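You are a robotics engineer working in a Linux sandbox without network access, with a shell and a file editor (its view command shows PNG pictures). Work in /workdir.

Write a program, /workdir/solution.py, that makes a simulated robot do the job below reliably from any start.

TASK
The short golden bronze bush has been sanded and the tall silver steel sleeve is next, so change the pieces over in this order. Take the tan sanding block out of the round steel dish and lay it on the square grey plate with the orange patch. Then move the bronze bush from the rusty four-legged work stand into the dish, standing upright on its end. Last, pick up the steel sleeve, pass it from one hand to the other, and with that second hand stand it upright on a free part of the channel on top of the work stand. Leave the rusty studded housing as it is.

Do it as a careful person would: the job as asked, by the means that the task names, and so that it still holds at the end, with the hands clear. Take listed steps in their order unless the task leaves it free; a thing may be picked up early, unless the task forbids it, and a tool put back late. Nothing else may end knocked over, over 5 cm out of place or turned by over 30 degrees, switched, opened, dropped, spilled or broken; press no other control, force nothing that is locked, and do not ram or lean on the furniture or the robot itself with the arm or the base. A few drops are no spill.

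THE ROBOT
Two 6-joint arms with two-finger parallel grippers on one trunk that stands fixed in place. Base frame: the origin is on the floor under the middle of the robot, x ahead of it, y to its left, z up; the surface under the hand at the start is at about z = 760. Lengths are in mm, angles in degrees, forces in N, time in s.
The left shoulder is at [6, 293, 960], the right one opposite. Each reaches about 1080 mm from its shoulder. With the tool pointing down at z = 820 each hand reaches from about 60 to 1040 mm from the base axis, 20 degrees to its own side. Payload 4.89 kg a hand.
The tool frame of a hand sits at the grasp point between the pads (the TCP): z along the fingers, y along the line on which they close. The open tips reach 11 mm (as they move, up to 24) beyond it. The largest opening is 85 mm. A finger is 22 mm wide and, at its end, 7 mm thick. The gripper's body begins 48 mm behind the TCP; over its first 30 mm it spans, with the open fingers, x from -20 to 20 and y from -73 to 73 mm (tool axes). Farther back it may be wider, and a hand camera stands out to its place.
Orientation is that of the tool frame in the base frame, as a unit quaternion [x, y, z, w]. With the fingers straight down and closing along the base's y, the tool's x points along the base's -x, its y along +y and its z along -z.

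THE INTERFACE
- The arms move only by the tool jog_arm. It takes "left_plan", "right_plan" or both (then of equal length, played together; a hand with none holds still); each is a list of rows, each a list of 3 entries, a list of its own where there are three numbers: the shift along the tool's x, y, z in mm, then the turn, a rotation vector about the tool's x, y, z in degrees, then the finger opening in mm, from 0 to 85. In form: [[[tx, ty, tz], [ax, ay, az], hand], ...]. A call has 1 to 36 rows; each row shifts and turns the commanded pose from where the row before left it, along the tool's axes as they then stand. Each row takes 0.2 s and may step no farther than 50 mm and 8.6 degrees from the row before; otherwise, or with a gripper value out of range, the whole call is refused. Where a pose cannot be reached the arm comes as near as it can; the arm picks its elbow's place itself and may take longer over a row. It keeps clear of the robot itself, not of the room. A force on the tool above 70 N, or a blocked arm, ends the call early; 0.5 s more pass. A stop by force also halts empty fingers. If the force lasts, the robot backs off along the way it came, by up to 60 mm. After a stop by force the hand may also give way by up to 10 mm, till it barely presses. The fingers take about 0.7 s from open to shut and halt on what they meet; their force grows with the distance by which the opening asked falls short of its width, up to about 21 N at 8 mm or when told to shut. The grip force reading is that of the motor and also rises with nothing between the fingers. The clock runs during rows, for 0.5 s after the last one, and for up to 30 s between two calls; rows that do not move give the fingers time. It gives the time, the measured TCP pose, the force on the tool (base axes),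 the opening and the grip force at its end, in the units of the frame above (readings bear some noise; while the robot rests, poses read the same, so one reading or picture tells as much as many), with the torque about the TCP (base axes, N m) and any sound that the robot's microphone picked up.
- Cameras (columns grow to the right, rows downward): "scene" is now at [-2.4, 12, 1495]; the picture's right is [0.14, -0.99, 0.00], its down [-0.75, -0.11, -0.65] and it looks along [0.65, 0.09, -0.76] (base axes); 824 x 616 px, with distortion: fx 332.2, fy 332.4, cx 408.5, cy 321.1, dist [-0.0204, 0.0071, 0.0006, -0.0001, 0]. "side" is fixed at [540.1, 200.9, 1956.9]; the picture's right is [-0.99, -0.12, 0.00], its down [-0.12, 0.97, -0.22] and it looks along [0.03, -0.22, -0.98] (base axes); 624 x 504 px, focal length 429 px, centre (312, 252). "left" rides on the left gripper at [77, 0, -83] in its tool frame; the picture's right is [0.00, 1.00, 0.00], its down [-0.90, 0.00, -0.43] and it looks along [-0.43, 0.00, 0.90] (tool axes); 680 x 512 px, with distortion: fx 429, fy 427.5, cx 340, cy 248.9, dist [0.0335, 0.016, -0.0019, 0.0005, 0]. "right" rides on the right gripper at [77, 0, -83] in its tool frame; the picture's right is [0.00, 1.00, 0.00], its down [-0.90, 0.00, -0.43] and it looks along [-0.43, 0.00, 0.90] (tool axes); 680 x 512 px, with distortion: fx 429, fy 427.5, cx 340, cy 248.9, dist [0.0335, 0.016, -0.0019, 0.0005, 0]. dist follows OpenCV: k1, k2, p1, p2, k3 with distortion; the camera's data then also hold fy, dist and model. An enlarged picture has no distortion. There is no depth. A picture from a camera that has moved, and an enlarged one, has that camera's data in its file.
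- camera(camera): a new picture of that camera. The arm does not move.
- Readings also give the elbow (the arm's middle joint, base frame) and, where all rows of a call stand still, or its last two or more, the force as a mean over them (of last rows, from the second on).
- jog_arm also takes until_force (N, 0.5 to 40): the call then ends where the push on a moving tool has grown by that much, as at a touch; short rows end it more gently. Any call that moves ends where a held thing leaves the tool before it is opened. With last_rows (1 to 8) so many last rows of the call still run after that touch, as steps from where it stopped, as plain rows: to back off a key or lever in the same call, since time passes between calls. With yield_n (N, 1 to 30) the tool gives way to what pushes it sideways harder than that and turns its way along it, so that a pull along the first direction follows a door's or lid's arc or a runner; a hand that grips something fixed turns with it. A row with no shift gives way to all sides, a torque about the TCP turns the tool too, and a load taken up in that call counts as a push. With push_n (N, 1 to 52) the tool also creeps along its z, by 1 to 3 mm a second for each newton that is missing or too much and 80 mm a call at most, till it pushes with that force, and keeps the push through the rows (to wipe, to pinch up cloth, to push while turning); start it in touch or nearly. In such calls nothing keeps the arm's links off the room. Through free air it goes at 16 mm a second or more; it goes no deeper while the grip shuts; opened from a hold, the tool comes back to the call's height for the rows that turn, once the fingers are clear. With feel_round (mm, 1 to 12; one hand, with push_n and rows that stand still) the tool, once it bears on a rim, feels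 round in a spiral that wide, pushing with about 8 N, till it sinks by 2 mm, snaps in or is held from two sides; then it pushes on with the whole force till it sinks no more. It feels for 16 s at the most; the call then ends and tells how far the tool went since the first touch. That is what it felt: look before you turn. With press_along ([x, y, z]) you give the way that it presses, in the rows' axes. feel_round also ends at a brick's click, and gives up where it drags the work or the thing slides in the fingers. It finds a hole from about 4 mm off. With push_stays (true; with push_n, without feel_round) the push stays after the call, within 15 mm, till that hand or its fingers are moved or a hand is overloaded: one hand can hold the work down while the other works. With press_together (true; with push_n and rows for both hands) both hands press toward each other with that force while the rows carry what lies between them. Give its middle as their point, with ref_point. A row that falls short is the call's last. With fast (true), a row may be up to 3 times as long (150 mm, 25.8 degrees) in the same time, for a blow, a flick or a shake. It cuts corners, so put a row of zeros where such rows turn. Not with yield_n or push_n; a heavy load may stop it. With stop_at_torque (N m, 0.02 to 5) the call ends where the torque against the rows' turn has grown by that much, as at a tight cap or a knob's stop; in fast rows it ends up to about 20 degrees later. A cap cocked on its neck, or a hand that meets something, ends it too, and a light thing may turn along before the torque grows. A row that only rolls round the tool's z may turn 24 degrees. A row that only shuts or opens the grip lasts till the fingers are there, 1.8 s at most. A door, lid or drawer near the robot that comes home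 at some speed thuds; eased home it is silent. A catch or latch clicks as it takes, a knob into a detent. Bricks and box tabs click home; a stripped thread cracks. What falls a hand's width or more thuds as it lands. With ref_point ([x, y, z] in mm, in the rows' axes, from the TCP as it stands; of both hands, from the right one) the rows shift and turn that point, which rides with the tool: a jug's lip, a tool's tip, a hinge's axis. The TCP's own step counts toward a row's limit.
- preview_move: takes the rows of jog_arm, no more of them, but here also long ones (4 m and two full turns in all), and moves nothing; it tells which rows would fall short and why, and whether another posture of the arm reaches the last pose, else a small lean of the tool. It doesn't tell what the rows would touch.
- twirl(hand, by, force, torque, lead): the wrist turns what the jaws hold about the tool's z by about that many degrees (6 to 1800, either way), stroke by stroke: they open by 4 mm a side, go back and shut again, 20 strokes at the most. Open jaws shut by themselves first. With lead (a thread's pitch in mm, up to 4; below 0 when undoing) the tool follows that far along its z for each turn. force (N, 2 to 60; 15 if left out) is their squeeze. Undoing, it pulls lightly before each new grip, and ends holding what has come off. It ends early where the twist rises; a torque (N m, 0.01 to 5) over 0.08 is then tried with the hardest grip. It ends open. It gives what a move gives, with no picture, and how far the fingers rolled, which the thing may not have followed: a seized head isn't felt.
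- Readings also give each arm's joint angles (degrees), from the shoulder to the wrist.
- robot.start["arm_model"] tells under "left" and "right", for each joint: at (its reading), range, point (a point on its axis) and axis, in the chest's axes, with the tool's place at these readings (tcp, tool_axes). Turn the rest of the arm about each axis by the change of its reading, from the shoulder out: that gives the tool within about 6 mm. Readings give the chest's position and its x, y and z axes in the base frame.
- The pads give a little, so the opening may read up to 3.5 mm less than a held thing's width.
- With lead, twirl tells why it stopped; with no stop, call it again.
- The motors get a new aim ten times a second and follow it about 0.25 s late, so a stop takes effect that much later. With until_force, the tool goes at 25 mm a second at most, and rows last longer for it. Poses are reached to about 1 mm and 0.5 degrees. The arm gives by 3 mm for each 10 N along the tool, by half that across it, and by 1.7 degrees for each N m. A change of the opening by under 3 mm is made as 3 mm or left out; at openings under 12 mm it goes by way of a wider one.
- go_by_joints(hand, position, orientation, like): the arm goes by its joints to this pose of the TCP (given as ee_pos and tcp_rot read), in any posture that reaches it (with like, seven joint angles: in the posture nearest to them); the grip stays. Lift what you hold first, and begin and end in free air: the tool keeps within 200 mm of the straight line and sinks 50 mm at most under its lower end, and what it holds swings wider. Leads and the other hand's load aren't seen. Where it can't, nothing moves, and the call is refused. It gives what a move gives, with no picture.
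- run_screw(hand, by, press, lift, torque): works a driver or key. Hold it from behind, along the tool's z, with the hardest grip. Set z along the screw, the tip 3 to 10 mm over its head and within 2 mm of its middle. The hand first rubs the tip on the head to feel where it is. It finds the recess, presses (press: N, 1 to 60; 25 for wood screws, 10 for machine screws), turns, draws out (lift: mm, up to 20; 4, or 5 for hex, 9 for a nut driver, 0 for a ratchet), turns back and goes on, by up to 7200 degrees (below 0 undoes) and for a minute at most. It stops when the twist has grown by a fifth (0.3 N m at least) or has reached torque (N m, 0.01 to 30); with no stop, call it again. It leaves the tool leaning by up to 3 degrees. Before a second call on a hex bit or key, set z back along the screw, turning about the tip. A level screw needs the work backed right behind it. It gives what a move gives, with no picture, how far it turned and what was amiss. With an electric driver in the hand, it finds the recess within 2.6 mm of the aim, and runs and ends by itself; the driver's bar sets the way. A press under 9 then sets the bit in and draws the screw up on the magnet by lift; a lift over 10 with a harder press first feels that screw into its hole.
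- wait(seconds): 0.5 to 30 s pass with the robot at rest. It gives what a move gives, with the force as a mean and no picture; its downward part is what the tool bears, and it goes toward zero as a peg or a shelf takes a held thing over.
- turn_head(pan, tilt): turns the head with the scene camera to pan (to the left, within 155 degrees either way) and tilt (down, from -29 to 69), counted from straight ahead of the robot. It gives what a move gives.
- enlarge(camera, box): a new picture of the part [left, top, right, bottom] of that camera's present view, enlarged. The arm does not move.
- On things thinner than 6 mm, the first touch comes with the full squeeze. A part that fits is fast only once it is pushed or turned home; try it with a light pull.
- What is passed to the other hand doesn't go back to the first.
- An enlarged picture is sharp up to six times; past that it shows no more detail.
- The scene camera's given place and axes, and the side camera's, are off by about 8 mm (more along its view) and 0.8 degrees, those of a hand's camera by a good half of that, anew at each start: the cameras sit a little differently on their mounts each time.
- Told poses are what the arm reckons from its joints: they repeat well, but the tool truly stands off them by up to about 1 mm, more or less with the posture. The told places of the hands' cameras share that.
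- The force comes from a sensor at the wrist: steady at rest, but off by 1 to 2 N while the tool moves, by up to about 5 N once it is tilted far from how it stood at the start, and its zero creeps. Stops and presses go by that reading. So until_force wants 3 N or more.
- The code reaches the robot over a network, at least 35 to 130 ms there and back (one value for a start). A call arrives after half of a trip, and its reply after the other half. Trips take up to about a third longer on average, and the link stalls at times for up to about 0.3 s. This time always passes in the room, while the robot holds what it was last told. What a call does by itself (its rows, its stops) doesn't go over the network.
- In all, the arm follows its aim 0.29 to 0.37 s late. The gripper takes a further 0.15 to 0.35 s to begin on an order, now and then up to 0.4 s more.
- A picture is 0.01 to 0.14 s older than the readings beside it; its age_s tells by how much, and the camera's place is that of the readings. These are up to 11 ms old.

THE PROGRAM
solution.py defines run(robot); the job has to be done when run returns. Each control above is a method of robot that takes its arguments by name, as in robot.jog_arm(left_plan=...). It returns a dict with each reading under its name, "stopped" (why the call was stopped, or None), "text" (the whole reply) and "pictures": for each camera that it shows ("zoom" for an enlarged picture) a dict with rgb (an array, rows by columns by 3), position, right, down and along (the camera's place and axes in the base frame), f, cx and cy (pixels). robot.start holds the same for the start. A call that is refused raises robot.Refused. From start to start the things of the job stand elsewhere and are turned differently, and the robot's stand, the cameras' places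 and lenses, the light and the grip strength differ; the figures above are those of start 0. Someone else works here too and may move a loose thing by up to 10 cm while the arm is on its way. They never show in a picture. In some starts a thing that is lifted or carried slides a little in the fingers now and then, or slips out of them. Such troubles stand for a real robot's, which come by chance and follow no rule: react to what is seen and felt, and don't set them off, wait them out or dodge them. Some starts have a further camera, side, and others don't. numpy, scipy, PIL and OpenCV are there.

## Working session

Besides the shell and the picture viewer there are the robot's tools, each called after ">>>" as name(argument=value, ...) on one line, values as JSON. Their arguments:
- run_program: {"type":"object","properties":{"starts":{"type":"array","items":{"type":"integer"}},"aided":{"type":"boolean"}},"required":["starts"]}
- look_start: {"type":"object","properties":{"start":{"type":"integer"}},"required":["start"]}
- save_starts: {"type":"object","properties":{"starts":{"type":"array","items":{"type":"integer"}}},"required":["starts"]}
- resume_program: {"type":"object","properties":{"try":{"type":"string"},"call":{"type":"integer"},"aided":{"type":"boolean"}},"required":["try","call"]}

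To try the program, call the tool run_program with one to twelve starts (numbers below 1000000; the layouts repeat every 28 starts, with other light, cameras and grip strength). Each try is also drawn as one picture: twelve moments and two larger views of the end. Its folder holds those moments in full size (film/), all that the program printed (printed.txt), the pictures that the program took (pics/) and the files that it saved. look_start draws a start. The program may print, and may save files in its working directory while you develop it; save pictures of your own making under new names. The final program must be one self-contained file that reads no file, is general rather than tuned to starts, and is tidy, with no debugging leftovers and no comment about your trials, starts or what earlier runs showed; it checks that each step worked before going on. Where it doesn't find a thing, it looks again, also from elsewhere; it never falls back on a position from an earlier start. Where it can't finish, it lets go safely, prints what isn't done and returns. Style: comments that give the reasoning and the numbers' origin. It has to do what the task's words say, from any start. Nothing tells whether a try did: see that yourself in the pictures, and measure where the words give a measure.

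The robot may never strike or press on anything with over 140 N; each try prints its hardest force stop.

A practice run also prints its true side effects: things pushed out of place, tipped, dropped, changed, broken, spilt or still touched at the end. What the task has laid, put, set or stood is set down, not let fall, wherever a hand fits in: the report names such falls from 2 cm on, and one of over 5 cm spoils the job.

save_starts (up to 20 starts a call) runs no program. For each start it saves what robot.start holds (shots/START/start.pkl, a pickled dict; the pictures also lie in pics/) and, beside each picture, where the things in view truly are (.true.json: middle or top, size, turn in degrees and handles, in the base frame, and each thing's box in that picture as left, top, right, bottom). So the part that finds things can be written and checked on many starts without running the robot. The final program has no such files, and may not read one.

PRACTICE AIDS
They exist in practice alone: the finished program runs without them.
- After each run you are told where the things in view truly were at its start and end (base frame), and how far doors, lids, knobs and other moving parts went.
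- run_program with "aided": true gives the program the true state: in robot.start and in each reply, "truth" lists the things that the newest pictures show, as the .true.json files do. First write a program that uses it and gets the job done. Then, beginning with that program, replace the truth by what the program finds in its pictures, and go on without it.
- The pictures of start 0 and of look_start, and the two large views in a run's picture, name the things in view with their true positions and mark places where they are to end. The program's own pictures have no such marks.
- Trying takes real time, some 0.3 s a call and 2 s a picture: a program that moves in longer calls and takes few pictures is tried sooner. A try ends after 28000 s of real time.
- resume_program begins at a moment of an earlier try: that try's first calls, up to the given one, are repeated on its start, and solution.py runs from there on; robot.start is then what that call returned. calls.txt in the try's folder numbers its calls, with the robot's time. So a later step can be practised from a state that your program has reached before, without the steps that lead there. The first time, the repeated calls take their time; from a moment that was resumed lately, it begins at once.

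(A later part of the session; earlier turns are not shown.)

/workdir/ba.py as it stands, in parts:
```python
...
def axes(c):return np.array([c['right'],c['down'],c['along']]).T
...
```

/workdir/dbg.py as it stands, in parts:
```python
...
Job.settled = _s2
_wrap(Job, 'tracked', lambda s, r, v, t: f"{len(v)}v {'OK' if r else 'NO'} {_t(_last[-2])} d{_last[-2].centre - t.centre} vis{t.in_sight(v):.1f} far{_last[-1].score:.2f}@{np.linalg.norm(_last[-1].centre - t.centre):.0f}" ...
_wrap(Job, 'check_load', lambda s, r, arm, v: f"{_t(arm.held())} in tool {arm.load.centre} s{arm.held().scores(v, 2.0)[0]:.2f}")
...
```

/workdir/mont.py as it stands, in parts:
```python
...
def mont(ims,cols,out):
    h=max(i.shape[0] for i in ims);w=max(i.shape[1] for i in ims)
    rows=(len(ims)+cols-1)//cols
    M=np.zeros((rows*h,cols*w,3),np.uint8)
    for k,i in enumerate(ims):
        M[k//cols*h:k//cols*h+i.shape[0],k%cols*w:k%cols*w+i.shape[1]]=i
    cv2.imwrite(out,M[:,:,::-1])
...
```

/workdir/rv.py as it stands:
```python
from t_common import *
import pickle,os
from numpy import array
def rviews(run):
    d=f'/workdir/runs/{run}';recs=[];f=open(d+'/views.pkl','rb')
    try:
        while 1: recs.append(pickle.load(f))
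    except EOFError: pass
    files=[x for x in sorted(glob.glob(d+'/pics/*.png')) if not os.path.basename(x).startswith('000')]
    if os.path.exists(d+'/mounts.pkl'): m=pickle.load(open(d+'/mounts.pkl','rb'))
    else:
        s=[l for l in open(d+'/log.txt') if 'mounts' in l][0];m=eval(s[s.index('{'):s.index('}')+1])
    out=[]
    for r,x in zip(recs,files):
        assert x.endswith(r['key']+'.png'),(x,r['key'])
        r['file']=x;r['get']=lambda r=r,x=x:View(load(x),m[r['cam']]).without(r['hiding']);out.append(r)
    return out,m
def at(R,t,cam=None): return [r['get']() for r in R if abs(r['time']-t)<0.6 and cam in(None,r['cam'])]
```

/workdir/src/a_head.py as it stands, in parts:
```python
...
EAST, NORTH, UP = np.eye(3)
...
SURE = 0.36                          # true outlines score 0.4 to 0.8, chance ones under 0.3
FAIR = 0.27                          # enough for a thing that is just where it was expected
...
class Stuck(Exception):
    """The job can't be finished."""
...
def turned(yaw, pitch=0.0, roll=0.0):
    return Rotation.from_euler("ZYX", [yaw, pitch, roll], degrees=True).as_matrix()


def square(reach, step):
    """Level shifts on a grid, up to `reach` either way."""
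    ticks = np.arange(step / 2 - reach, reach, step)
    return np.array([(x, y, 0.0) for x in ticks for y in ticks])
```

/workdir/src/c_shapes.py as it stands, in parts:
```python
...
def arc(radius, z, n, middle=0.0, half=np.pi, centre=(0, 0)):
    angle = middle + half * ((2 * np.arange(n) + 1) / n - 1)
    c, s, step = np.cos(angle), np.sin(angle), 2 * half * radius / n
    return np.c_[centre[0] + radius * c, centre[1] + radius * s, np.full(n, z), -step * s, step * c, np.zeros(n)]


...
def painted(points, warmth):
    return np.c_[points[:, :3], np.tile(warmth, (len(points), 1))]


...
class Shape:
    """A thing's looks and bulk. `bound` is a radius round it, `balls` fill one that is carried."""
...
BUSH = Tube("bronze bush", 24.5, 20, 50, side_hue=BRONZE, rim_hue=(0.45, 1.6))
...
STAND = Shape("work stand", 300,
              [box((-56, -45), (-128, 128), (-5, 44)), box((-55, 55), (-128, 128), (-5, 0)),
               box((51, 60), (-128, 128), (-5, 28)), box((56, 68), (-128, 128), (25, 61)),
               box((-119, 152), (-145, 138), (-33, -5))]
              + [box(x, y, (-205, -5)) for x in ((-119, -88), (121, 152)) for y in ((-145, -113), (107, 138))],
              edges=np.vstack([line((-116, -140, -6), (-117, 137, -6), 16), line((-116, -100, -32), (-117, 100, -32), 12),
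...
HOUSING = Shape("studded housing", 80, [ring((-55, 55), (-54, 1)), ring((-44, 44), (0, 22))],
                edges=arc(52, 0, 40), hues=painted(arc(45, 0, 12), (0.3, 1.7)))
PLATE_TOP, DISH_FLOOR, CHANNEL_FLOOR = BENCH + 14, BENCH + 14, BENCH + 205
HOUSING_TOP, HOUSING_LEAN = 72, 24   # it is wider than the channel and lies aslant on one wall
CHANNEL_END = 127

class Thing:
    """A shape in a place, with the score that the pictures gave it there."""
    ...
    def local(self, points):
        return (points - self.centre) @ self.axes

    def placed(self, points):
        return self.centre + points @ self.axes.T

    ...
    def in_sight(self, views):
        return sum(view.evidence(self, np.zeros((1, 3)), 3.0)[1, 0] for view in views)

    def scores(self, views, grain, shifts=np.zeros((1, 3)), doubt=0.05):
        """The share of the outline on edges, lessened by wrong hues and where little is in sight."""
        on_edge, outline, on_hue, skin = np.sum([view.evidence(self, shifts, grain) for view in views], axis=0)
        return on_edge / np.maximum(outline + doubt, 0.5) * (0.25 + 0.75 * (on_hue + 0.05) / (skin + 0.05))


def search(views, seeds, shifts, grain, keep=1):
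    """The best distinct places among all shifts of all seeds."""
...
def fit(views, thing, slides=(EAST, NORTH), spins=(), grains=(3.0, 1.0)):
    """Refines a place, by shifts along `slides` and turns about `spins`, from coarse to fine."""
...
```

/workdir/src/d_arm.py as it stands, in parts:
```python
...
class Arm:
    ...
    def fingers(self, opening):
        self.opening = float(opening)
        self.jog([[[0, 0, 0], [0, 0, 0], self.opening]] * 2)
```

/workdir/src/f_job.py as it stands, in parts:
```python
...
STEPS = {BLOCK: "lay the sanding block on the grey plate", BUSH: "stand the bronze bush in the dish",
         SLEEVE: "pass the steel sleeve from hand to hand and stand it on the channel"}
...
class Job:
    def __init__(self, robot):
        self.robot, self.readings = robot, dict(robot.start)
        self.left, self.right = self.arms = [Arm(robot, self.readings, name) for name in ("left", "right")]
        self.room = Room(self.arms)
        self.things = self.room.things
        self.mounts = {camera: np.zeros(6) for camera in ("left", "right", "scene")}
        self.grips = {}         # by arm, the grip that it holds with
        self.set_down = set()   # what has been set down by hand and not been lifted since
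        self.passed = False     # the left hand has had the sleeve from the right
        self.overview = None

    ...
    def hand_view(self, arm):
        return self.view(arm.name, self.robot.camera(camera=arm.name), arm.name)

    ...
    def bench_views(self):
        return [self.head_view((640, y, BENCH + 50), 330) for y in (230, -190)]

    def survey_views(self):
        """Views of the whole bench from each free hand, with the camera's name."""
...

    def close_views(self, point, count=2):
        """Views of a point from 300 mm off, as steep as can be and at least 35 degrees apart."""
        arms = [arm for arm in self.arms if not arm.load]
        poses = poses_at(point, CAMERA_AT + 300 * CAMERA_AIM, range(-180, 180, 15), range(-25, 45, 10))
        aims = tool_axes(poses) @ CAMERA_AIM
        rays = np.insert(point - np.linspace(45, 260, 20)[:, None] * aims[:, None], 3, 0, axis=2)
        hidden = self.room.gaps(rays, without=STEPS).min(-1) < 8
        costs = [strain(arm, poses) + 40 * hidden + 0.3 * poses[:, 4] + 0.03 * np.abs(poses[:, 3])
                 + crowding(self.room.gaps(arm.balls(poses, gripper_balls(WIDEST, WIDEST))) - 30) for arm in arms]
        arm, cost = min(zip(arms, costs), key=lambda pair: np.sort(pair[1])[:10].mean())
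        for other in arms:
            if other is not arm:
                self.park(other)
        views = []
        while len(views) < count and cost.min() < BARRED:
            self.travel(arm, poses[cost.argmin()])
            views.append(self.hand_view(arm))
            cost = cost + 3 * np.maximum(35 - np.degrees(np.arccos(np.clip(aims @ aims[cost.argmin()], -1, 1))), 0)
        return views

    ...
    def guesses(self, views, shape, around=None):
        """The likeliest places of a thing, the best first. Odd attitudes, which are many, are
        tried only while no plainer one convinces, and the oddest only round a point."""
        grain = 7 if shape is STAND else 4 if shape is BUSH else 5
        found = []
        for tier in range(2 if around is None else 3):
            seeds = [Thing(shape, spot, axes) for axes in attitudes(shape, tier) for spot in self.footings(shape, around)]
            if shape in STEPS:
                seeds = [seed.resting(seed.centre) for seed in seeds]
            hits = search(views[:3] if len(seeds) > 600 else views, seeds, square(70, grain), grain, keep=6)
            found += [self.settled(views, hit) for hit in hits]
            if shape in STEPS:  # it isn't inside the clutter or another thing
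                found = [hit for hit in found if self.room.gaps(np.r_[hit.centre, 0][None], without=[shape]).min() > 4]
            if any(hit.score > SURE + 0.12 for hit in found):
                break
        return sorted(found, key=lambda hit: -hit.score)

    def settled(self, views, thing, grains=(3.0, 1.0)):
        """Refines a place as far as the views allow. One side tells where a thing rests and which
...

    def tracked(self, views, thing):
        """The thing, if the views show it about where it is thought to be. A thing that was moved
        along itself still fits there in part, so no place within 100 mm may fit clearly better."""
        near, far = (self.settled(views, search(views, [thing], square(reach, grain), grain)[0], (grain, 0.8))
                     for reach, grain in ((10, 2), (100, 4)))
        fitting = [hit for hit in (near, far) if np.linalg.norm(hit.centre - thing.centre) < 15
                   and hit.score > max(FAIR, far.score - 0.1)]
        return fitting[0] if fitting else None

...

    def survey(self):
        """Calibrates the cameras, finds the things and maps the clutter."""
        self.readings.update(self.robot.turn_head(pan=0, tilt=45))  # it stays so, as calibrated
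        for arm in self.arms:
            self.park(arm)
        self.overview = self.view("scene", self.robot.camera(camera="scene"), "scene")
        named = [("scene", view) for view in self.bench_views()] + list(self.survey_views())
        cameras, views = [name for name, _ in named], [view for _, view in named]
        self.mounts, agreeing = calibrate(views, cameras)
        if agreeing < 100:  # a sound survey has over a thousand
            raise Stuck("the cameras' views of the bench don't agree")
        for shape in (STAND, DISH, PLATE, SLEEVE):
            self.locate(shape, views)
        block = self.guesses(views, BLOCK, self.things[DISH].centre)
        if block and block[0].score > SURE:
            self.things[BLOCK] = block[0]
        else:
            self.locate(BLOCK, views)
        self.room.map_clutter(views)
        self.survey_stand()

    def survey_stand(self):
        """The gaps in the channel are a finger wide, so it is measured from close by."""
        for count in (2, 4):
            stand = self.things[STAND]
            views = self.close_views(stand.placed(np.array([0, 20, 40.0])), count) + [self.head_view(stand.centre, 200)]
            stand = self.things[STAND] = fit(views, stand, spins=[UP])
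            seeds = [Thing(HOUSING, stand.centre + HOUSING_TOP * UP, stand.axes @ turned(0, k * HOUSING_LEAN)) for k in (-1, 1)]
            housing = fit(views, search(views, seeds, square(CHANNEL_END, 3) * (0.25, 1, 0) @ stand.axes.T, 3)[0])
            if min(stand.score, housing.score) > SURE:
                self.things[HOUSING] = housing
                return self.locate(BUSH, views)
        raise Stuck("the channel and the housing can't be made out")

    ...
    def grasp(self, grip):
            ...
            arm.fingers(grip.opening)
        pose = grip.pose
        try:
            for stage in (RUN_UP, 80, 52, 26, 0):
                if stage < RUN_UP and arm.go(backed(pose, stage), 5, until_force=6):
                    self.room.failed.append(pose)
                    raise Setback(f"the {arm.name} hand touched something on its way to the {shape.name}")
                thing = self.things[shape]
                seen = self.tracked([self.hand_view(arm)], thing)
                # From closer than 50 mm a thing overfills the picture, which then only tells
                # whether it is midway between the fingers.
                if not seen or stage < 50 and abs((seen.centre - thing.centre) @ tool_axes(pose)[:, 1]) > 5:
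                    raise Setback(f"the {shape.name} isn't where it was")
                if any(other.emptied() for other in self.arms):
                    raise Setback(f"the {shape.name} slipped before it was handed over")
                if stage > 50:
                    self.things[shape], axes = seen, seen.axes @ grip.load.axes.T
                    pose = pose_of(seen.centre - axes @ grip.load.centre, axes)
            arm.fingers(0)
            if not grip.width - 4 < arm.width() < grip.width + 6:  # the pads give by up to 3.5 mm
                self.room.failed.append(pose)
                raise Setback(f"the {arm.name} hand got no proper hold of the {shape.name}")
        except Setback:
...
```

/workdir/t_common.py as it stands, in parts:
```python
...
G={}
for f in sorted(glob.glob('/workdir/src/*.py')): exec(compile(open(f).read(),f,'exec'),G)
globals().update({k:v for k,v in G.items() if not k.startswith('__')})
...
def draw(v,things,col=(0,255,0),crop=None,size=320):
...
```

```bash
cd /workdir; grep -E "survey_stand|guesses.*bush|tracked.*bush|GRASP|SETBACK" runs/014_start3/log.txt | sed 's/  */ /g; s/\[ /[/g' | cut -c1-230 | head -24; echo; grep -E "survey_stand|guesses.*bush|tracked.*bush|GRASP|SETBACK" runs/014_start8/log.txt | sed 's/  */ /g; s/\[ /[/g' | cut -c1-200 | head -34
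```

```text
[64.7] guesses 3v None bush[963.4 327.7 784.5] lean90 yaw107 s0.44 | bush[915.9 126.9 784.5] lean90 yaw99 s0.43 | bush[981. -386.7 784.5] lean90 yaw14 s0.38 (18.3s)
[101.9] guesses 3v [963.4 327.7 784.5] bush[927.1 327.5 792.8] lean65 yaw103 s0.18 | bush[923.8 340.9 784.5] lean90 yaw28 s0.18 | bush[932.7 323.5 784.5] lean90 yaw14 s0.17 (4.2s)
[112.1] guesses 3v [915.9 126.9 784.5] bush[919.7 66.9 784.5] lean90 yaw32 s0.18 | bush[853. 103.3 784.5] lean90 yaw131 s0.15 | bush[899.6 107.2 789.2] lean78 yaw-152 s0.11 (6.8s)
[134.4] guesses 3v [981. -386.7 784.5] bush[990.1 -363.9 784.5] lean90 yaw23 s0.07 | bush[973. -359. 792.8] lean65 yaw19 s0.06 | bush[945.1 -447.5 789.2] lean78 yaw178 s0.06 (3.8s)
[147.1] guesses 3v [1051.7 158.3 989.5] bush[1050.5 158.7 989.5] lean90 yaw101 s0.34 | bush[1119. 134.3 785. ] lean0 yaw0 s0.06 (9.5s)
[147.1] guesses 2v None bush[905.7 124. 784.5] lean90 yaw99 s0.43 | bush[952.9 330. 784.5] lean90 yaw117 s0.29 | bush[988.4 343.3 785. ] lean0 yaw0 s0.26 (12.4s)
[173.6] guesses 3v [905.7 124. 784.5] bush[860.8 46.5 999.5] lean35 yaw15 s0.52 | bush[866.1 49.2 994.2] lean78 yaw125 s0.43 | bush[865.8 37.3 999.5] lean35 yaw4 s0.40 (6.4s)
[173.6] survey_stand stand[1000.7 39.4 965. ] lean0 yaw15 s0.60 housing[1014.1 123.4 1037. ] lean24 yaw15 s0.61 mounts {'left': array([0.4, -0.7, -8.5, 0.1, -0.3, 0.1]), 'right': array([0.4, -3.7, 0.1, 0.5, 0.1, -0.1]), 'scene': a
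[183.4] tracked 2v NO bush[860.5 39. 999.5] lean35 yaw16 s0.19 d[-0.3 -7.6 0. ] vis2.0 far0.38@70 
[183.4] tracked 1v NO bush[863.4 36.8 999.5] lean35 yaw14 s0.16 d[2.6 -9.8 0. ] vis1.0 far0.23@60 
[183.4] guesses 2v None bush[906.4 124. 784.5] lean90 yaw99 s0.43 | bush[953.2 330.8 784.5] lean90 yaw117 s0.28 | bush[987.7 347.3 785. ] lean0 yaw0 s0.26 (11.2s)
[201.4] guesses 3v [906.4 124. 784.5] bush[862.5 39.4 999.5] lean35 yaw17 s0.60 | bush[861.1 44.7 999.5] lean35 yaw15 s0.56 | bush[866.2 48.4 994.2] lean78 yaw125 s0.43 (6.2s)
[201.4] GRASP right sanding block 43 [629.8 0.1 801.8 89.7 0. ] 85 62
[248.9] tracked 2v NO bush[860.3 39.7 999.5] lean35 yaw16 s0.19 d[-2.2 0.3 0. ] vis2.0 far0.38@64 
[248.9] tracked 1v NO bush[857.3 45.7 999.5] lean35 yaw14 s0.14 d[-5.2 6.3 0. ] vis1.0 far0.24@59 
[248.9] guesses 2v None bush[902.1 123.3 784.5] lean90 yaw99 s0.45 | bush[934.8 127.7 990. ] lean0 yaw0 s0.34 | bush[951.5 331.5 784.5] lean90 yaw124 s0.28 (11.2s)
[266.6] guesses 3v [902.1 123.3 784.5] bush[857.7 57.8 999.5] lean35 yaw15 s0.56 | bush[856.2 62.8 999.5] lean35 yaw15 s0.54 | bush[858.3 78. 994.2] lean78 yaw125 s0.39 (6.1s)
[266.6] GRASP left bronze bush 34 [854.9 57.1 1010.2 15.3 15. ] 75.0 49.0
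[279.9] tracked 1v NO bush[859.2 62.3 999.5] lean35 yaw14 s0.08 d[1.5 4.5 0. ] vis1.0 far0.28@63 
[279.9] SETBACK the bronze bush isn't where it was
[290.6] tracked 2v NO bush[856.3 55. 999.5] lean35 yaw16 s0.19 d[-1.4 -2.8 0. ] vis2.0 far0.39@76 
[290.6] tracked 1v NO bush[859.8 49.1 999.5] lean35 yaw17 s0.17 d[2.1 -8.7 0. ] vis1.0 far0.24@65 
[290.6] guesses 2v None bush[903.8 123.5 784.5] lean90 yaw99 s0.44 | bush[935.1 127.6 990. ] lean0 yaw0 s0.29 | bush[954.3 328.9 784.5] lean90 yaw113 s0.29 (11.0s)
[308.2] guesses 3v [903.8 123.5 784.5] bush[859.2 52.3 999.5] lean35 yaw17 s0.61 | bush[856.3 62. 999.5] lean35 yaw15 s0.55 | bush[862.2 63.4 994.2] lean78 yaw125 s0.42 (6.1s)

[66.7] guesses 3v None bush[934.8 157.5 990. ] lean0 yaw0 s0.58 | bush[887.1 376.5 785. ] lean0 yaw0 s0.18 | bush[942.8 -378.8 785. ] lean0 yaw0 s0.18 (1.8s)
[66.7] survey_stand stand[951.3 90.6 965. ] lean0 yaw15 s0.61 housing[980.3 53.6 1037. ] lean24 yaw15 s0.52 mounts {'left': array([-8.1, -2.1, -0.2, 0. , 0.4, 0.3]), 'right': array([2.9, 0.3, -0.7, 0.
[72.9] tracked 2v OK bush[933.8 158.2 990. ] lean0 yaw0 s0.31 d[-1. 0.8 0. ] vis1.0 far0.39@60 
[72.9] GRASP right sanding block 47 [580.5 50.5 802. 89.8 0. ] 85 62
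[115.0] tracked 2v OK bush[936. 158.4 990. ] lean0 yaw0 s0.31 d[1.1 1. 0. ] vis1.0 far0.38@61 
[115.0] GRASP left bronze bush 44 [931.5 158. 1008.3 -10. 25. ] 75.0 49.0
[124.9] tracked 1v OK bush[934.3 157.5 990. ] lean0 yaw0 s0.65 d[-0.6 0. 0. ] vis1.0 far0.65@1 
[127.1] tracked 1v OK bush[934.6 156.9 990. ] lean0 yaw0 s0.60 d[0.3 -0.5 0. ] vis1.0 far0.60@1 
[129.4] tracked 1v OK bush[934.4 157.2 990. ] lean0 yaw0 s0.59 d[-0.2 0.2 0. ] vis1.0 far0.57@1 
[131.7] tracked 1v OK bush[935.4 156.7 990. ] lean0 yaw0 s0.59 d[1. -0.5 0. ] vis1.0 far0.59@1 
[133.9] tracked 1v OK bush[935.9 156.3 990. ] lean0 yaw0 s0.51 d[1.5 -0.9 0. ] vis1.0 far0.51@2 
[163.3] tracked 2v NO bush[581.1 49. 799. ] lean0 yaw-110 s0.17 d[0.4 -0. 0. ] vis2.0 far0.09@21 
[163.3] tracked 1v NO bush[580.8 49.2 799. ] lean0 yaw-110 s0.20 d[0.1 0.1 0. ] vis1.0 far0.07@21 
[163.3] guesses 2v None bush[973.9 -23.1 989.5] lean90 yaw87 s0.41 | bush[851. 175.5 784.5] lean90 yaw103 s0.36 | bush[942.3 196.3 784.5] lean90 yaw103 s0.35 (11.8s)
[182.1] guesses 3v [973.9 -23.1 989.5] bush[1027. 4.5 998.1] lean37 yaw14 s0.34 | bush[924.4 -51.3 784.5] lean90 yaw91 s0.27 | bush[879.3 73. 999.5] lean35 yaw16 s0.20 (9.4s)
[204.3] guesses 3v [851. 175.5 784.5] bush[830.6 123.3 999.5] lean35 yaw10 s0.51 | bush[830.3 139.7 999.5] lean35 yaw16 s0.50 | bush[812.1 139.1 999.8] lean50 yaw19 s0.33 (6.4s)
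[204.3] GRASP left bronze bush 23 [828.7 123. 1010.4 10.4 10. ] 75.0 49.0
[217.4] tracked 1v NO bush[830.7 133.9 999.5] lean35 yaw13 s0.12 d[0.2 10.6 0. ] vis1.0 far0.17@65 
[217.4] SETBACK the bronze bush isn't where it was
[228.6] tracked 2v NO bush[832.3 125.6 999.5] lean35 yaw16 s0.24 d[1.7 2.3 0. ] vis2.0 far0.30@38 
[228.6] tracked 1v NO bush[829.4 131.7 999.5] lean35 yaw15 s0.22 d[-1.2 8.3 0. ] vis1.0 far0.33@39 
[228.6] guesses 2v None bush[964.5 -22.7 989.5] lean90 yaw87 s0.37 | bush[851.2 175.5 784.5] lean90 yaw103 s0.36 | bush[941.6 196.2 784.5] lean90 yaw103 s0.36 (12.0s)
[247.3] guesses 3v [964.5 -22.7 989.5] bush[917.2 -51.9 784.5] lean90 yaw91 s0.28 | bush[940.9 -22.1 990. ] lean0 yaw0 s0.16 | bush[878.5 73.3 999.5] lean35 yaw12 s0.15 (9.7s)
[270.4] guesses 3v [851.2 175.5 784.5] bush[833.8 127.6 999.5] lean35 yaw17 s0.53 | bush[831.2 136.5 999.5] lean35 yaw16 s0.52 | bush[811.9 139.2 999.8] lean50 yaw19 s0.32 (5.2s)
[270.4] GRASP left bronze bush 25 [831.9 127.1 1010.4 17. 10. ] 75.0 49.0
[281.7] tracked 1v NO bush[831.9 133.5 999.5] lean35 yaw11 s0.11 d[-1.8 5.9 0. ] vis1.0 far0.13@62 
[281.7] SETBACK the bronze bush isn't where it was
[292.9] tracked 2v NO bush[830.6 131. 999.5] lean35 yaw15 s0.24 d[-3.2 3.4 0. ] vis2.0 far0.30@33 
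[292.9] tracked 1v NO bush[831.5 124. 999.5] lean35 yaw16 s0.23 d[-2.2 -3.6 0. ] vis1.0 far0.41@49 
[292.9] guesses 2v None bush[956.4 -22.3 989.5] lean90 yaw87 s0.44 | bush[850.9 175.5 784.5] lean90 yaw103 s0.36 | bush[941.8 196.2 784.5] lean90 yaw103 s0.36 (11.4s)
[311.2] guesses 3v [956.4 -22.3 989.5] bush[913.5 23.8 784.5] lean90 yaw168 s0.21 | bush[871.7 76.1 999.5] lean35 yaw17 s0.17 | bush[944.1 -22.8 990. ] lean0 yaw0 s0.14 (10.1s)
[334.2] guesses 3v [850.9 175.5 784.5] bush[830.3 139.6 999.5] lean35 yaw16 s0.51 | bush[831. 123.6 999.5] lean35 yaw12 s0.50 | bush[811.7 140.2 999.8] lean50 yaw8 s0.38 (5.9s)
[334.2] GRASP left bronze bush 23 [828.5 139.1 1010.4 15.6 10. ] 75.0 49.0
[346.9] tracked 1v NO bush[831.8 136.2 999.5] lean35 yaw14 s0.11 d[1.5 -3.4 0. ] vis1.0 far0.15@66 
```

```bash
cd /workdir && for s in 9 11 25; do echo == $s; grep -B4 SETBACK runs/014_start$s/log.txt | grep -v "jog\|route" | sed 's/  */ /g; s/\[ /[/g' | cut -c1-150; done
```

```text
== 9
[174.6] tracked 1v OK sleeve[742.4 207.3 845. ] lean0 yaw0 s0.61 d[-1. -0.2 0. ] vis1.0 far0.61@1 
[176.8] tracked 1v NO sleeve[743.7 207.7 845. ] lean0 yaw0 s0.56 d[0.2 0.2 0. ] vis1.0 far0.69@76 
[176.8] SETBACK the steel sleeve isn't where it was
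== 11
[179.4] tracked 1v OK sleeve[484.3 263.2 845. ] lean0 yaw0 s0.77 d[-0.1 0.9 0. ] vis1.0 far0.77@1 
[181.6] tracked 1v NO sleeve[486.1 265.7 845. ] lean0 yaw0 s0.65 d[1.7 3.4 0. ] vis1.0 far0.86@65 
[181.6] SETBACK the steel sleeve isn't where it was
== 25
[177.2] tracked 1v OK sleeve[668.2 -2.8 845. ] lean0 yaw0 s0.66 d[-3.5 -7.1 0. ] vis1.0 far0.66@8 
[179.5] tracked 1v NO sleeve[668.2 -3.2 845. ] lean0 yaw0 s0.56 d[-3.6 -7.5 0. ] vis1.0 far0.81@83 
[179.5] SETBACK the steel sleeve isn't where it was
--
[204.6] tracked 1v OK sleeve[670.2 0.8 845. ] lean0 yaw0 s0.65 d[-1.5 -3.5 0. ] vis1.0 far0.64@3 
[206.8] tracked 1v NO sleeve[668.1 -3.1 845. ] lean0 yaw0 s0.56 d[-3.6 -7.3 0. ] vis1.0 far0.82@82 
[206.8] SETBACK the steel sleeve isn't where it was
--
[232.1] tracked 1v OK sleeve[668.3 -2.9 845. ] lean0 yaw0 s0.65 d[-3.5 -7.2 0. ] vis1.0 far0.64@3 
[234.3] tracked 1v NO sleeve[668.2 -3.3 845. ] lean0 yaw0 s0.55 d[-3.6 -7.7 0. ] vis1.0 far0.77@82 
[234.3] SETBACK the steel sleeve isn't where it was
```

```bash
cd /workdir && cat > t1.py <<'E'
from rv import *
R,m=rviews('014_start3')
ims=[]
st=Thing(STAND,[1000.7,39.4,965],turned(15))
h=Thing(HOUSING,[1014.1,123.4,1037],st.axes@turned(0,24));h2=Thing(HOUSING,[1014.1,123.4,1037],st.axes@turned(0,-24))
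V=[r['get']() for r in R[11:14]];print([(r['time'],r['key']) for r in R[10:16]])
print(h.scores(V,2.),h2.scores(V,2.))
for k in (-1,1):
  for hit in search(V,[Thing(HOUSING,st.centre+HOUSING_TOP*UP,st.axes@turned(0,k*24))],square(CHANNEL_END,3)*(.25,1,0)@st.axes.T,3): 
    f=fit(V,hit);print(k,st.local(f.centre),hit.score,f.score)
t=Thing(HOUSING,st.placed(np.array([16,-40,72.])),st.axes@turned(0,24));print(st.local(fit(V,t).centre),fit(V,t).score,t.scores(V,3,doubt=.4))
for v in V: ims.append(cv2.resize(draw(v,[h,st,Thing(BUSH,[983,107,990],np.eye(3))]),(560,420)))
R,m=rviews('014_start8')
b=Thing(BUSH,[581,49,799],np.eye(3));g=Thing(BUSH,[830.6,123.3,999.5],turned(10,35))
ims.append(cv2.resize(draw(at(R,163.3)[-1],[b]),(560,420)))
for r in [r for r in R if 183<r['time']<204.5 and r['key']!='zoom'][:2]: ims.append(cv2.resize(draw(r['get'](),[g]),(560,420)))
mont(ims,3,'o.png')
E
python t1.py
```

```text
[(26.0, 'right'), (62.6, 'left'), (64.7, 'left'), (64.7, 'zoom'), (91.8, 'left'), (101.9, 'left')]
[0.6] [0.]
-1 [22.6 66.4 72. ] 0.11057068082596248 0.1227266482338985
1 [34.6 77.8 72. ] 0.4409543920719004 0.6148370975257413
[ 16.1 -40.1  72. ] 0.5025093224347971 [0.4]
```

View /workdir/o.png

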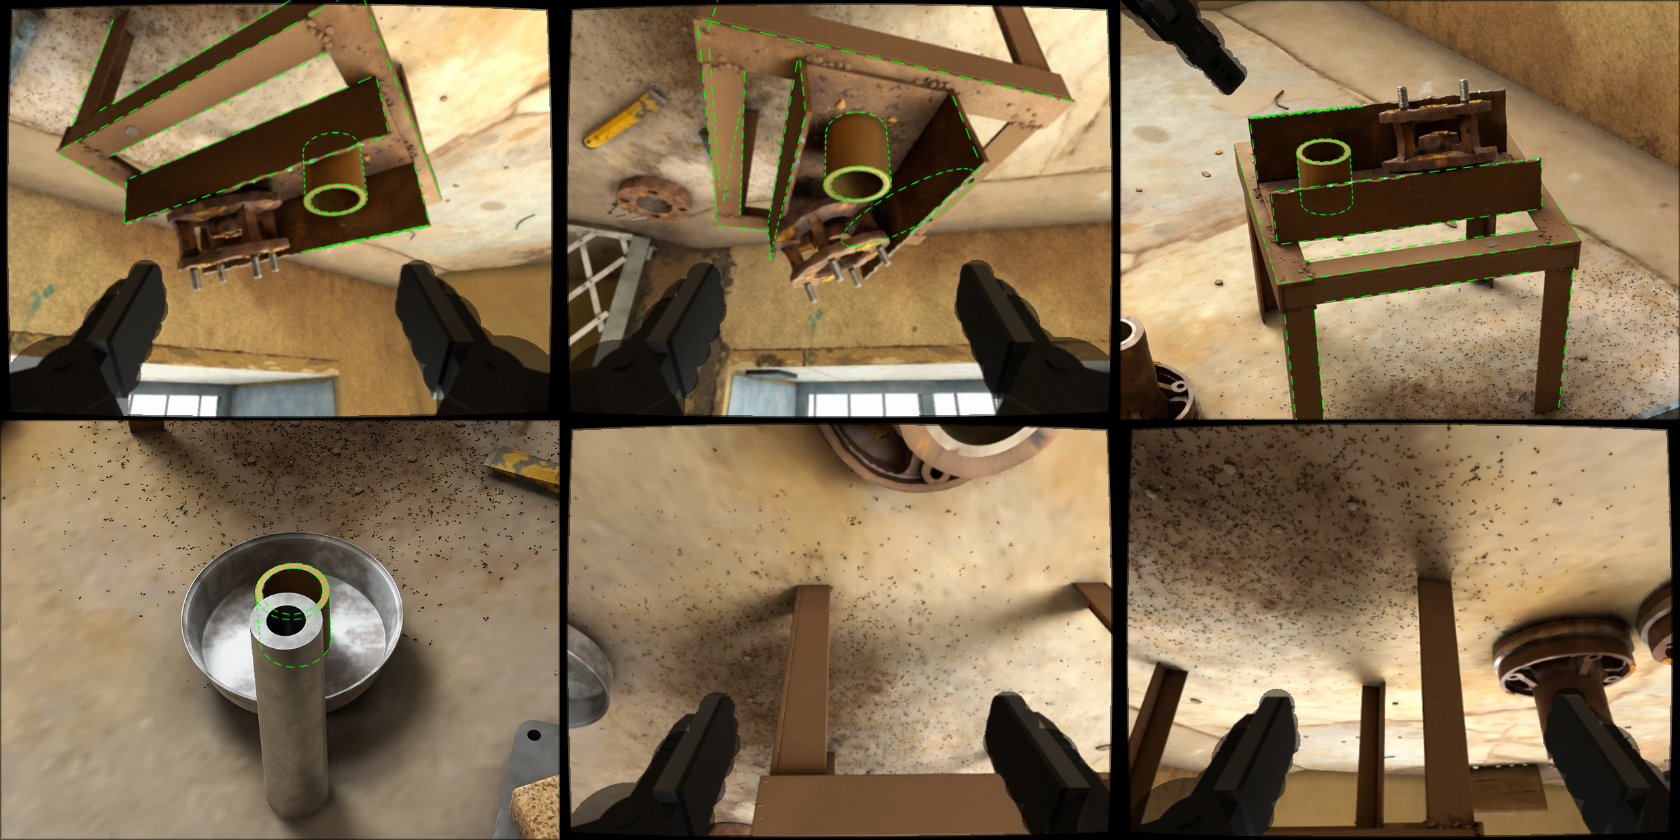

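```bash
cd /workdir && cat > t1.py <<'E'
from rv import *
import re
ims=[]
for run in ('014_start4','014_start3','013_start0'):
    R,m=rviews(run)
    s=[l for l in open(f'runs/{run}/log.txt') if 'survey_stand' in l][0]
    c=[float(x) for x in re.search(r'stand\[([^\]]*)\]',s).group(1).split()]
    st=Thing(STAND,c,turned(15));t=Thing(HOUSING,st.placed(np.array([16,-40,72.])),st.axes@turned(0,24))
    sh=Shape('h',80,[],edges=np.vstack([arc(52,0,40),arc(52,-46,40)]),hues=HOUSING.hues)
    t=Thing(sh,t.centre,t.axes)
    for r in R[11:14]: ims.append(draw(r['get'](),[t],crop=(t.centre-20*UP,85),size=400))
mont(ims,3,'o.png')
E
python t1.py
```

```text
(no output)
```

View /workdir/o.png

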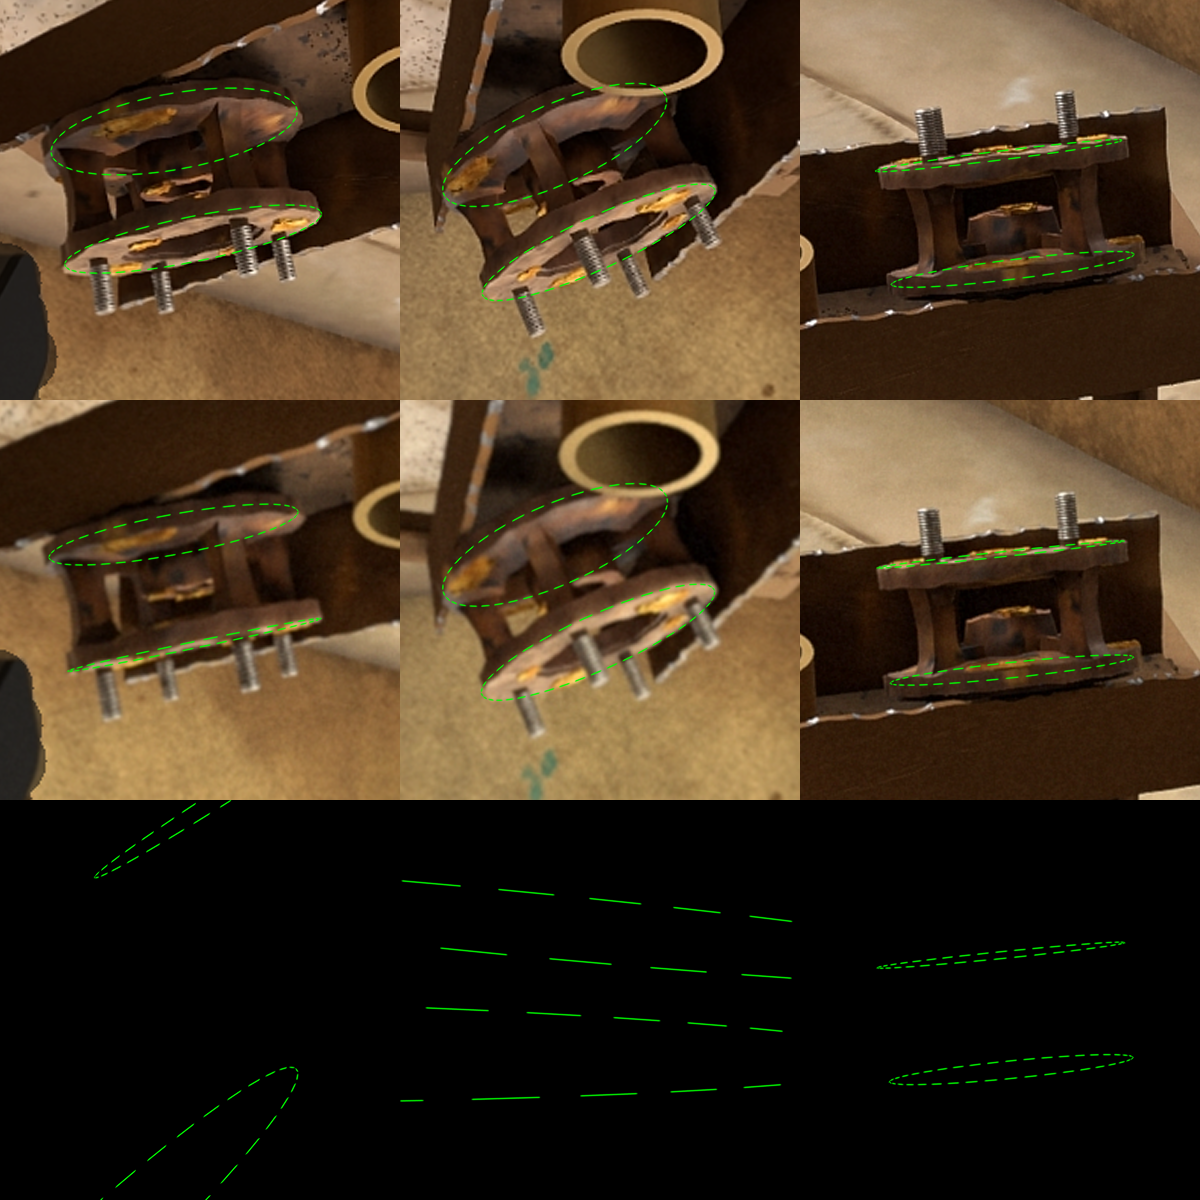

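```bash
cd /workdir && cat > t1.py <<'E'
from rv import *
import re
models={'ring':arc(52,0,40),'2ring':np.vstack([arc(52,0,40),arc(52,-44,40)]),'3':np.vstack([arc(52,0,40),arc(52,-9,20,np.pi,1.4),arc(52,-44,20,np.pi,1.4)]),
 'bore':np.vstack([arc(52,0,40),arc(27,0,24)])}
for run in sorted(os.path.basename(d) for d in glob.glob('runs/01[34]_*')):
    R,m=rviews(run)
    L=open(f'runs/{run}/log.txt').read().split('\n')
    s=[l for l in L if 'survey_stand' in l][0]
    t0=float([l for l in L if 'map_clutter' in l][0][1:7])
    c=[float(x) for x in re.search(r'stand\[([^\]]*)\]',s).group(1).split()]
    st=Thing(STAND,c,turned(15))
    V=[r['get']() for r in R if r['time']>t0+.2][:3]
    print(run[4:].ljust(8),end='')
    for n,e in models.items():
        sh=Shape('h',80,[],edges=e,hues=HOUSING.hues);S=[];P=[]
        for k in (-1,1):
            loc=np.array([(k*x,y,0) for x in (13,16,19) for y in range(-127,128,3)],float)
            S+=list(Thing(sh,st.centre+72*UP,st.axes@turned(0,24*k)).scores(V,3,loc@st.axes.T,.4));P+=list(loc)
        S=np.array(S);P=np.array(P);good=np.linalg.norm(P-(16,-41,0),axis=1)<20
        print(f'{n} {S[good].max():.2f}@{P[good][S[good].argmax()][1]:.0f} vs {S[~good].max():.2f}@{P[~good][S[~good].argmax()][1]:.0f}'.ljust(30),end='')
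    print()
E
python t1.py
```

```text
start0  ring 0.41@-37 vs 0.30@-19     2ring 0.35@-40 vs 0.23@-19    3 0.35@-40 vs 0.24@-19        bore 0.42@-34 vs 0.30@-19     
start1  ring 0.48@-40 vs 0.29@-19     2ring 0.39@-40 vs 0.24@-19    3 0.39@-40 vs 0.21@-19        bore 0.48@-43 vs 0.30@-19     
start10 ring 0.43@-40 vs 0.32@-19     2ring 0.39@-40 vs 0.25@-19    3 0.42@-40 vs 0.26@-19        bore 0.44@-40 vs 0.32@-19     
start2  ring 0.44@-40 vs 0.30@-16     2ring 0.35@-40 vs 0.24@-16    3 0.37@-40 vs 0.23@-19        bore 0.43@-40 vs 0.31@-16     
start7  ring 0.49@-37 vs 0.31@-19     2ring 0.38@-37 vs 0.24@-13    3 0.39@-37 vs 0.23@-19        bore 0.47@-37 vs 0.31@-19     
start11 ring 0.49@-40 vs 0.27@-16     2ring 0.41@-40 vs 0.25@-61    3 0.45@-40 vs 0.23@-16        bore 0.47@-40 vs 0.24@-16     
start23 ring 0.46@-43 vs 0.30@-19     2ring 0.39@-40 vs 0.24@-19    3 0.41@-40 vs 0.23@-19        bore 0.45@-43 vs 0.30@-19     
start25 ring 0.51@-40 vs 0.29@-19     2ring 0.41@-40 vs 0.24@-19    3 0.43@-43 vs 0.23@-19        bore 0.47@-40 vs 0.29@-19     
start27 ring 0.42@-40 vs 0.36@-19     2ring 0.37@-40 vs 0.28@-16    3 0.41@-37 vs 0.30@-19        bore 0.44@-40 vs 0.37@-19     
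start3  ring 0.43@-40 vs 0.36@-19     2ring 0.39@-37 vs 0.27@-19    3 0.41@-37 vs 0.30@-19        bore 0.44@-40 vs 0.37@-19     
start4  ring 0.45@-40 vs 0.29@-19     2ring 0.36@-40 vs 0.23@-19    3 0.39@-40 vs 0.24@-19        bore 0.45@-40 vs 0.31@-19     
start8  ring 0.45@-40 vs 0.30@-19     2ring 0.40@-40 vs 0.25@-61    3 0.41@-40 vs 0.24@-19        bore 0.45@-40 vs 0.31@-19     
start9  ring 0.47@-40 vs 0.30@-16     2ring 0.37@-37 vs 0.24@-16    3 0.39@-37 vs 0.25@-16        bore 0.47@-40 vs 0.32@-19     
```

```bash
cd /workdir && cat > ed.py <<'E'
A,B,C,D,E_,F=['/workdir/src/'+x for x in('a_head.py','b_view.py','c_shapes.py','d_arm.py','e_room.py','f_job.py')]
def sub(f,a,b):
    s=open(f).read(); assert s.count(a)==1,(f,a,s.count(a)); open(f,'w').write(s.replace(a,b))
def between(f,a,b,new):
    s=open(f).read(); assert s.count(a)==1,(a,s.count(a)); i=s.index(a); j=s.index(b,i); open(f,'w').write(s[:i]+new+s[j:])
E
python - <<'E'
from ed import *
sub(C,'''                edges=arc(52, 0, 40), hues=painted(arc(45, 0, 12), (0.3, 1.7)))''',
'''                edges=np.vstack([arc(52, 0, 40)] + [arc(52, z, 20, np.pi, 1.4) for z in (-9, -44)]),
                hues=painted(arc(45, 0, 12), (0.3, 1.7)))''')
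sub(C,'''HOUSING_TOP, HOUSING_LEAN = 72, 24   # it is wider than the channel and lies aslant on one wall
''','''# The housing is wider than the channel and lies aslant on one wall, its top off the middle.
HOUSING_TOP, HOUSING_OFF, HOUSING_LEAN = 72, 16, 24
''')
between(F,'            seeds = [Thing(HOUSING','        raise Stuck("the channel','''            seeds = [Thing(HOUSING, stand.placed(np.array([k * HOUSING_OFF, 0, HOUSING_TOP])),
                           stand.axes @ turned(0, k * HOUSING_LEAN)) for k in (-1, 1)]
            along = stand.axes[:, 1]
            housing = fit(views, search(views, seeds, np.outer(range(-CHANNEL_END, CHANNEL_END, 3), along), 3)[0], [along])
            if stand.score > SURE and housing.score > FAIR:
                self.things[HOUSING] = housing
                return self.locate(BUSH, views)
''')
between(F,'    def tracked(','    def survey(self)','''    def tracked(self, views, thing, rivals=100):
        """The thing, if the views show it about where it is thought to be. One that was moved along
        itself still fits there in part, so no place up to `rivals` away may fit clearly better."""
        near, far = (self.settled(views, search(views, [thing], square(reach, grain), grain)[0], (grain, 0.8))
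                     for reach, grain in ((10, 2), (rivals, 4)))
        fitting = [hit for hit in (near, far) if np.linalg.norm(hit.centre - thing.centre) < 15
                   and hit.score > max(FAIR, far.score - 0.1)]
        return fitting[0] if fitting else None

    def looks_for(self, last, views):
        """Ever more thorough looks for a thing: views, the point to search round, and the score
        that makes a guess worth a closer look."""
        yield views, None, SURE + 0.1
        if last:
            yield self.close_views(last.centre), last.centre, FAIR
        yield self.bench_views() + [view for _, view in self.survey_views()], None, 0.15

    def locate(self, shape, views):
        """Finds a thing. In one or two views, other edges can pass for it; so it counts as found
        only when it fits three views, taken from close by if need be."""
        best = None
        for views, around, least in self.looks_for(self.things.pop(shape, None), views):
            guesses = [guess for guess in self.guesses(views, shape, around) if guess.score > least]
            for k, guess in enumerate(guesses[:5]):
                if any(np.linalg.norm(guess.centre - other.centre) < 40 for other in guesses[:k]):
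                    continue
                if guess.score < SURE + 0.08 or guess.in_sight(views) < 2.5:
                    self.things[shape] = guess  # the hand keeps off it while it looks
                    try:
                        close = self.close_views(guess.centre)
                    finally:
                        del self.things[shape]
                    guess = next((hit for hit in self.guesses(close, shape, guess.centre) if hit.in_sight(close) > 2.3), None)
                if guess and guess.score > (best.score if best else FAIR):
                    best = guess
                if best and best.score > SURE:
                    self.things[shape] = best
                    return
        if not best:
            raise Stuck(f"the {shape.name} is nowhere to be seen")
        self.things[shape] = best  # half hidden, it seems; the hand checks it on its way there

''')
sub(F,'def close_views(self, point, count=2):','def close_views(self, point, count=3):')
sub(F,'''            hits = search(views[:3] if len(seeds) > 600 else views, seeds, square(70, grain), grain, keep=6)
            found += [self.settled(views, hit) for hit in hits]
''','''            hits = search(views if shape in STEPS else views[:3], seeds, square(70, grain), grain, keep=8)
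            for hit in (self.settled(views, hit) for hit in hits):
                hit.score -= 0.1 * sum(np.linalg.norm(hit.centre - spot) < 25 for spot in self.missed.get(shape, ()))
                found.append(hit)
''')
sub(F,'''        self.passed = False ''','''        self.missed = {}        # by shape, where a hand came for it in vain
        self.passed = False ''')
sub(F,'''                seen = self.tracked([self.hand_view(arm)], thing)
                # From closer than 50 mm a thing overfills the picture, which then only tells
                # whether it is midway between the fingers.
''','''                # From closer than 50 mm a thing overfills the picture, which then only tells
                # whether it is midway between the fingers.
                seen = self.tracked([self.hand_view(arm)], thing, 100 if stage > 50 else 8)
                if not seen:
                    self.missed.setdefault(shape, []).append(thing.centre)
''')
sub('dbg.py',"lambda s, r, v, t: f","lambda s, r, v, t, *a: f")
E
./build.sh; sed -n '/def guesses/,/def settled/p' src/f_job.py
```

```text
    def guesses(self, views, shape, around=None):
        """The likeliest places of a thing, the best first. Odd attitudes, which are many, are
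        tried only while no plainer one convinces, and the oddest only round a point."""
        grain = 7 if shape is STAND else 4 if shape is BUSH else 5
        found = []
        for tier in range(2 if around is None else 3):
            seeds = [Thing(shape, spot, axes) for axes in attitudes(shape, tier) for spot in self.footings(shape, around)]
            if shape in STEPS:
                seeds = [seed.resting(seed.centre) for seed in seeds]
            hits = search(views if shape in STEPS else views[:3], seeds, square(70, grain), grain, keep=8)
            for hit in (self.settled(views, hit) for hit in hits):
                hit.score -= 0.1 * sum(np.linalg.norm(hit.centre - spot) < 25 for spot in self.missed.get(shape, ()))
                found.append(hit)
            if shape in STEPS:  # it isn't inside the clutter or another thing
                found = [hit for hit in found if self.room.gaps(np.r_[hit.centre, 0][None], without=[shape]).min() > 4]
            if any(hit.score > SURE + 0.12 for hit in found):
                break
        return sorted(found, key=lambda hit: -hit.score)

    def settled(self, views, thing, grains=(3.0, 1.0)):
```

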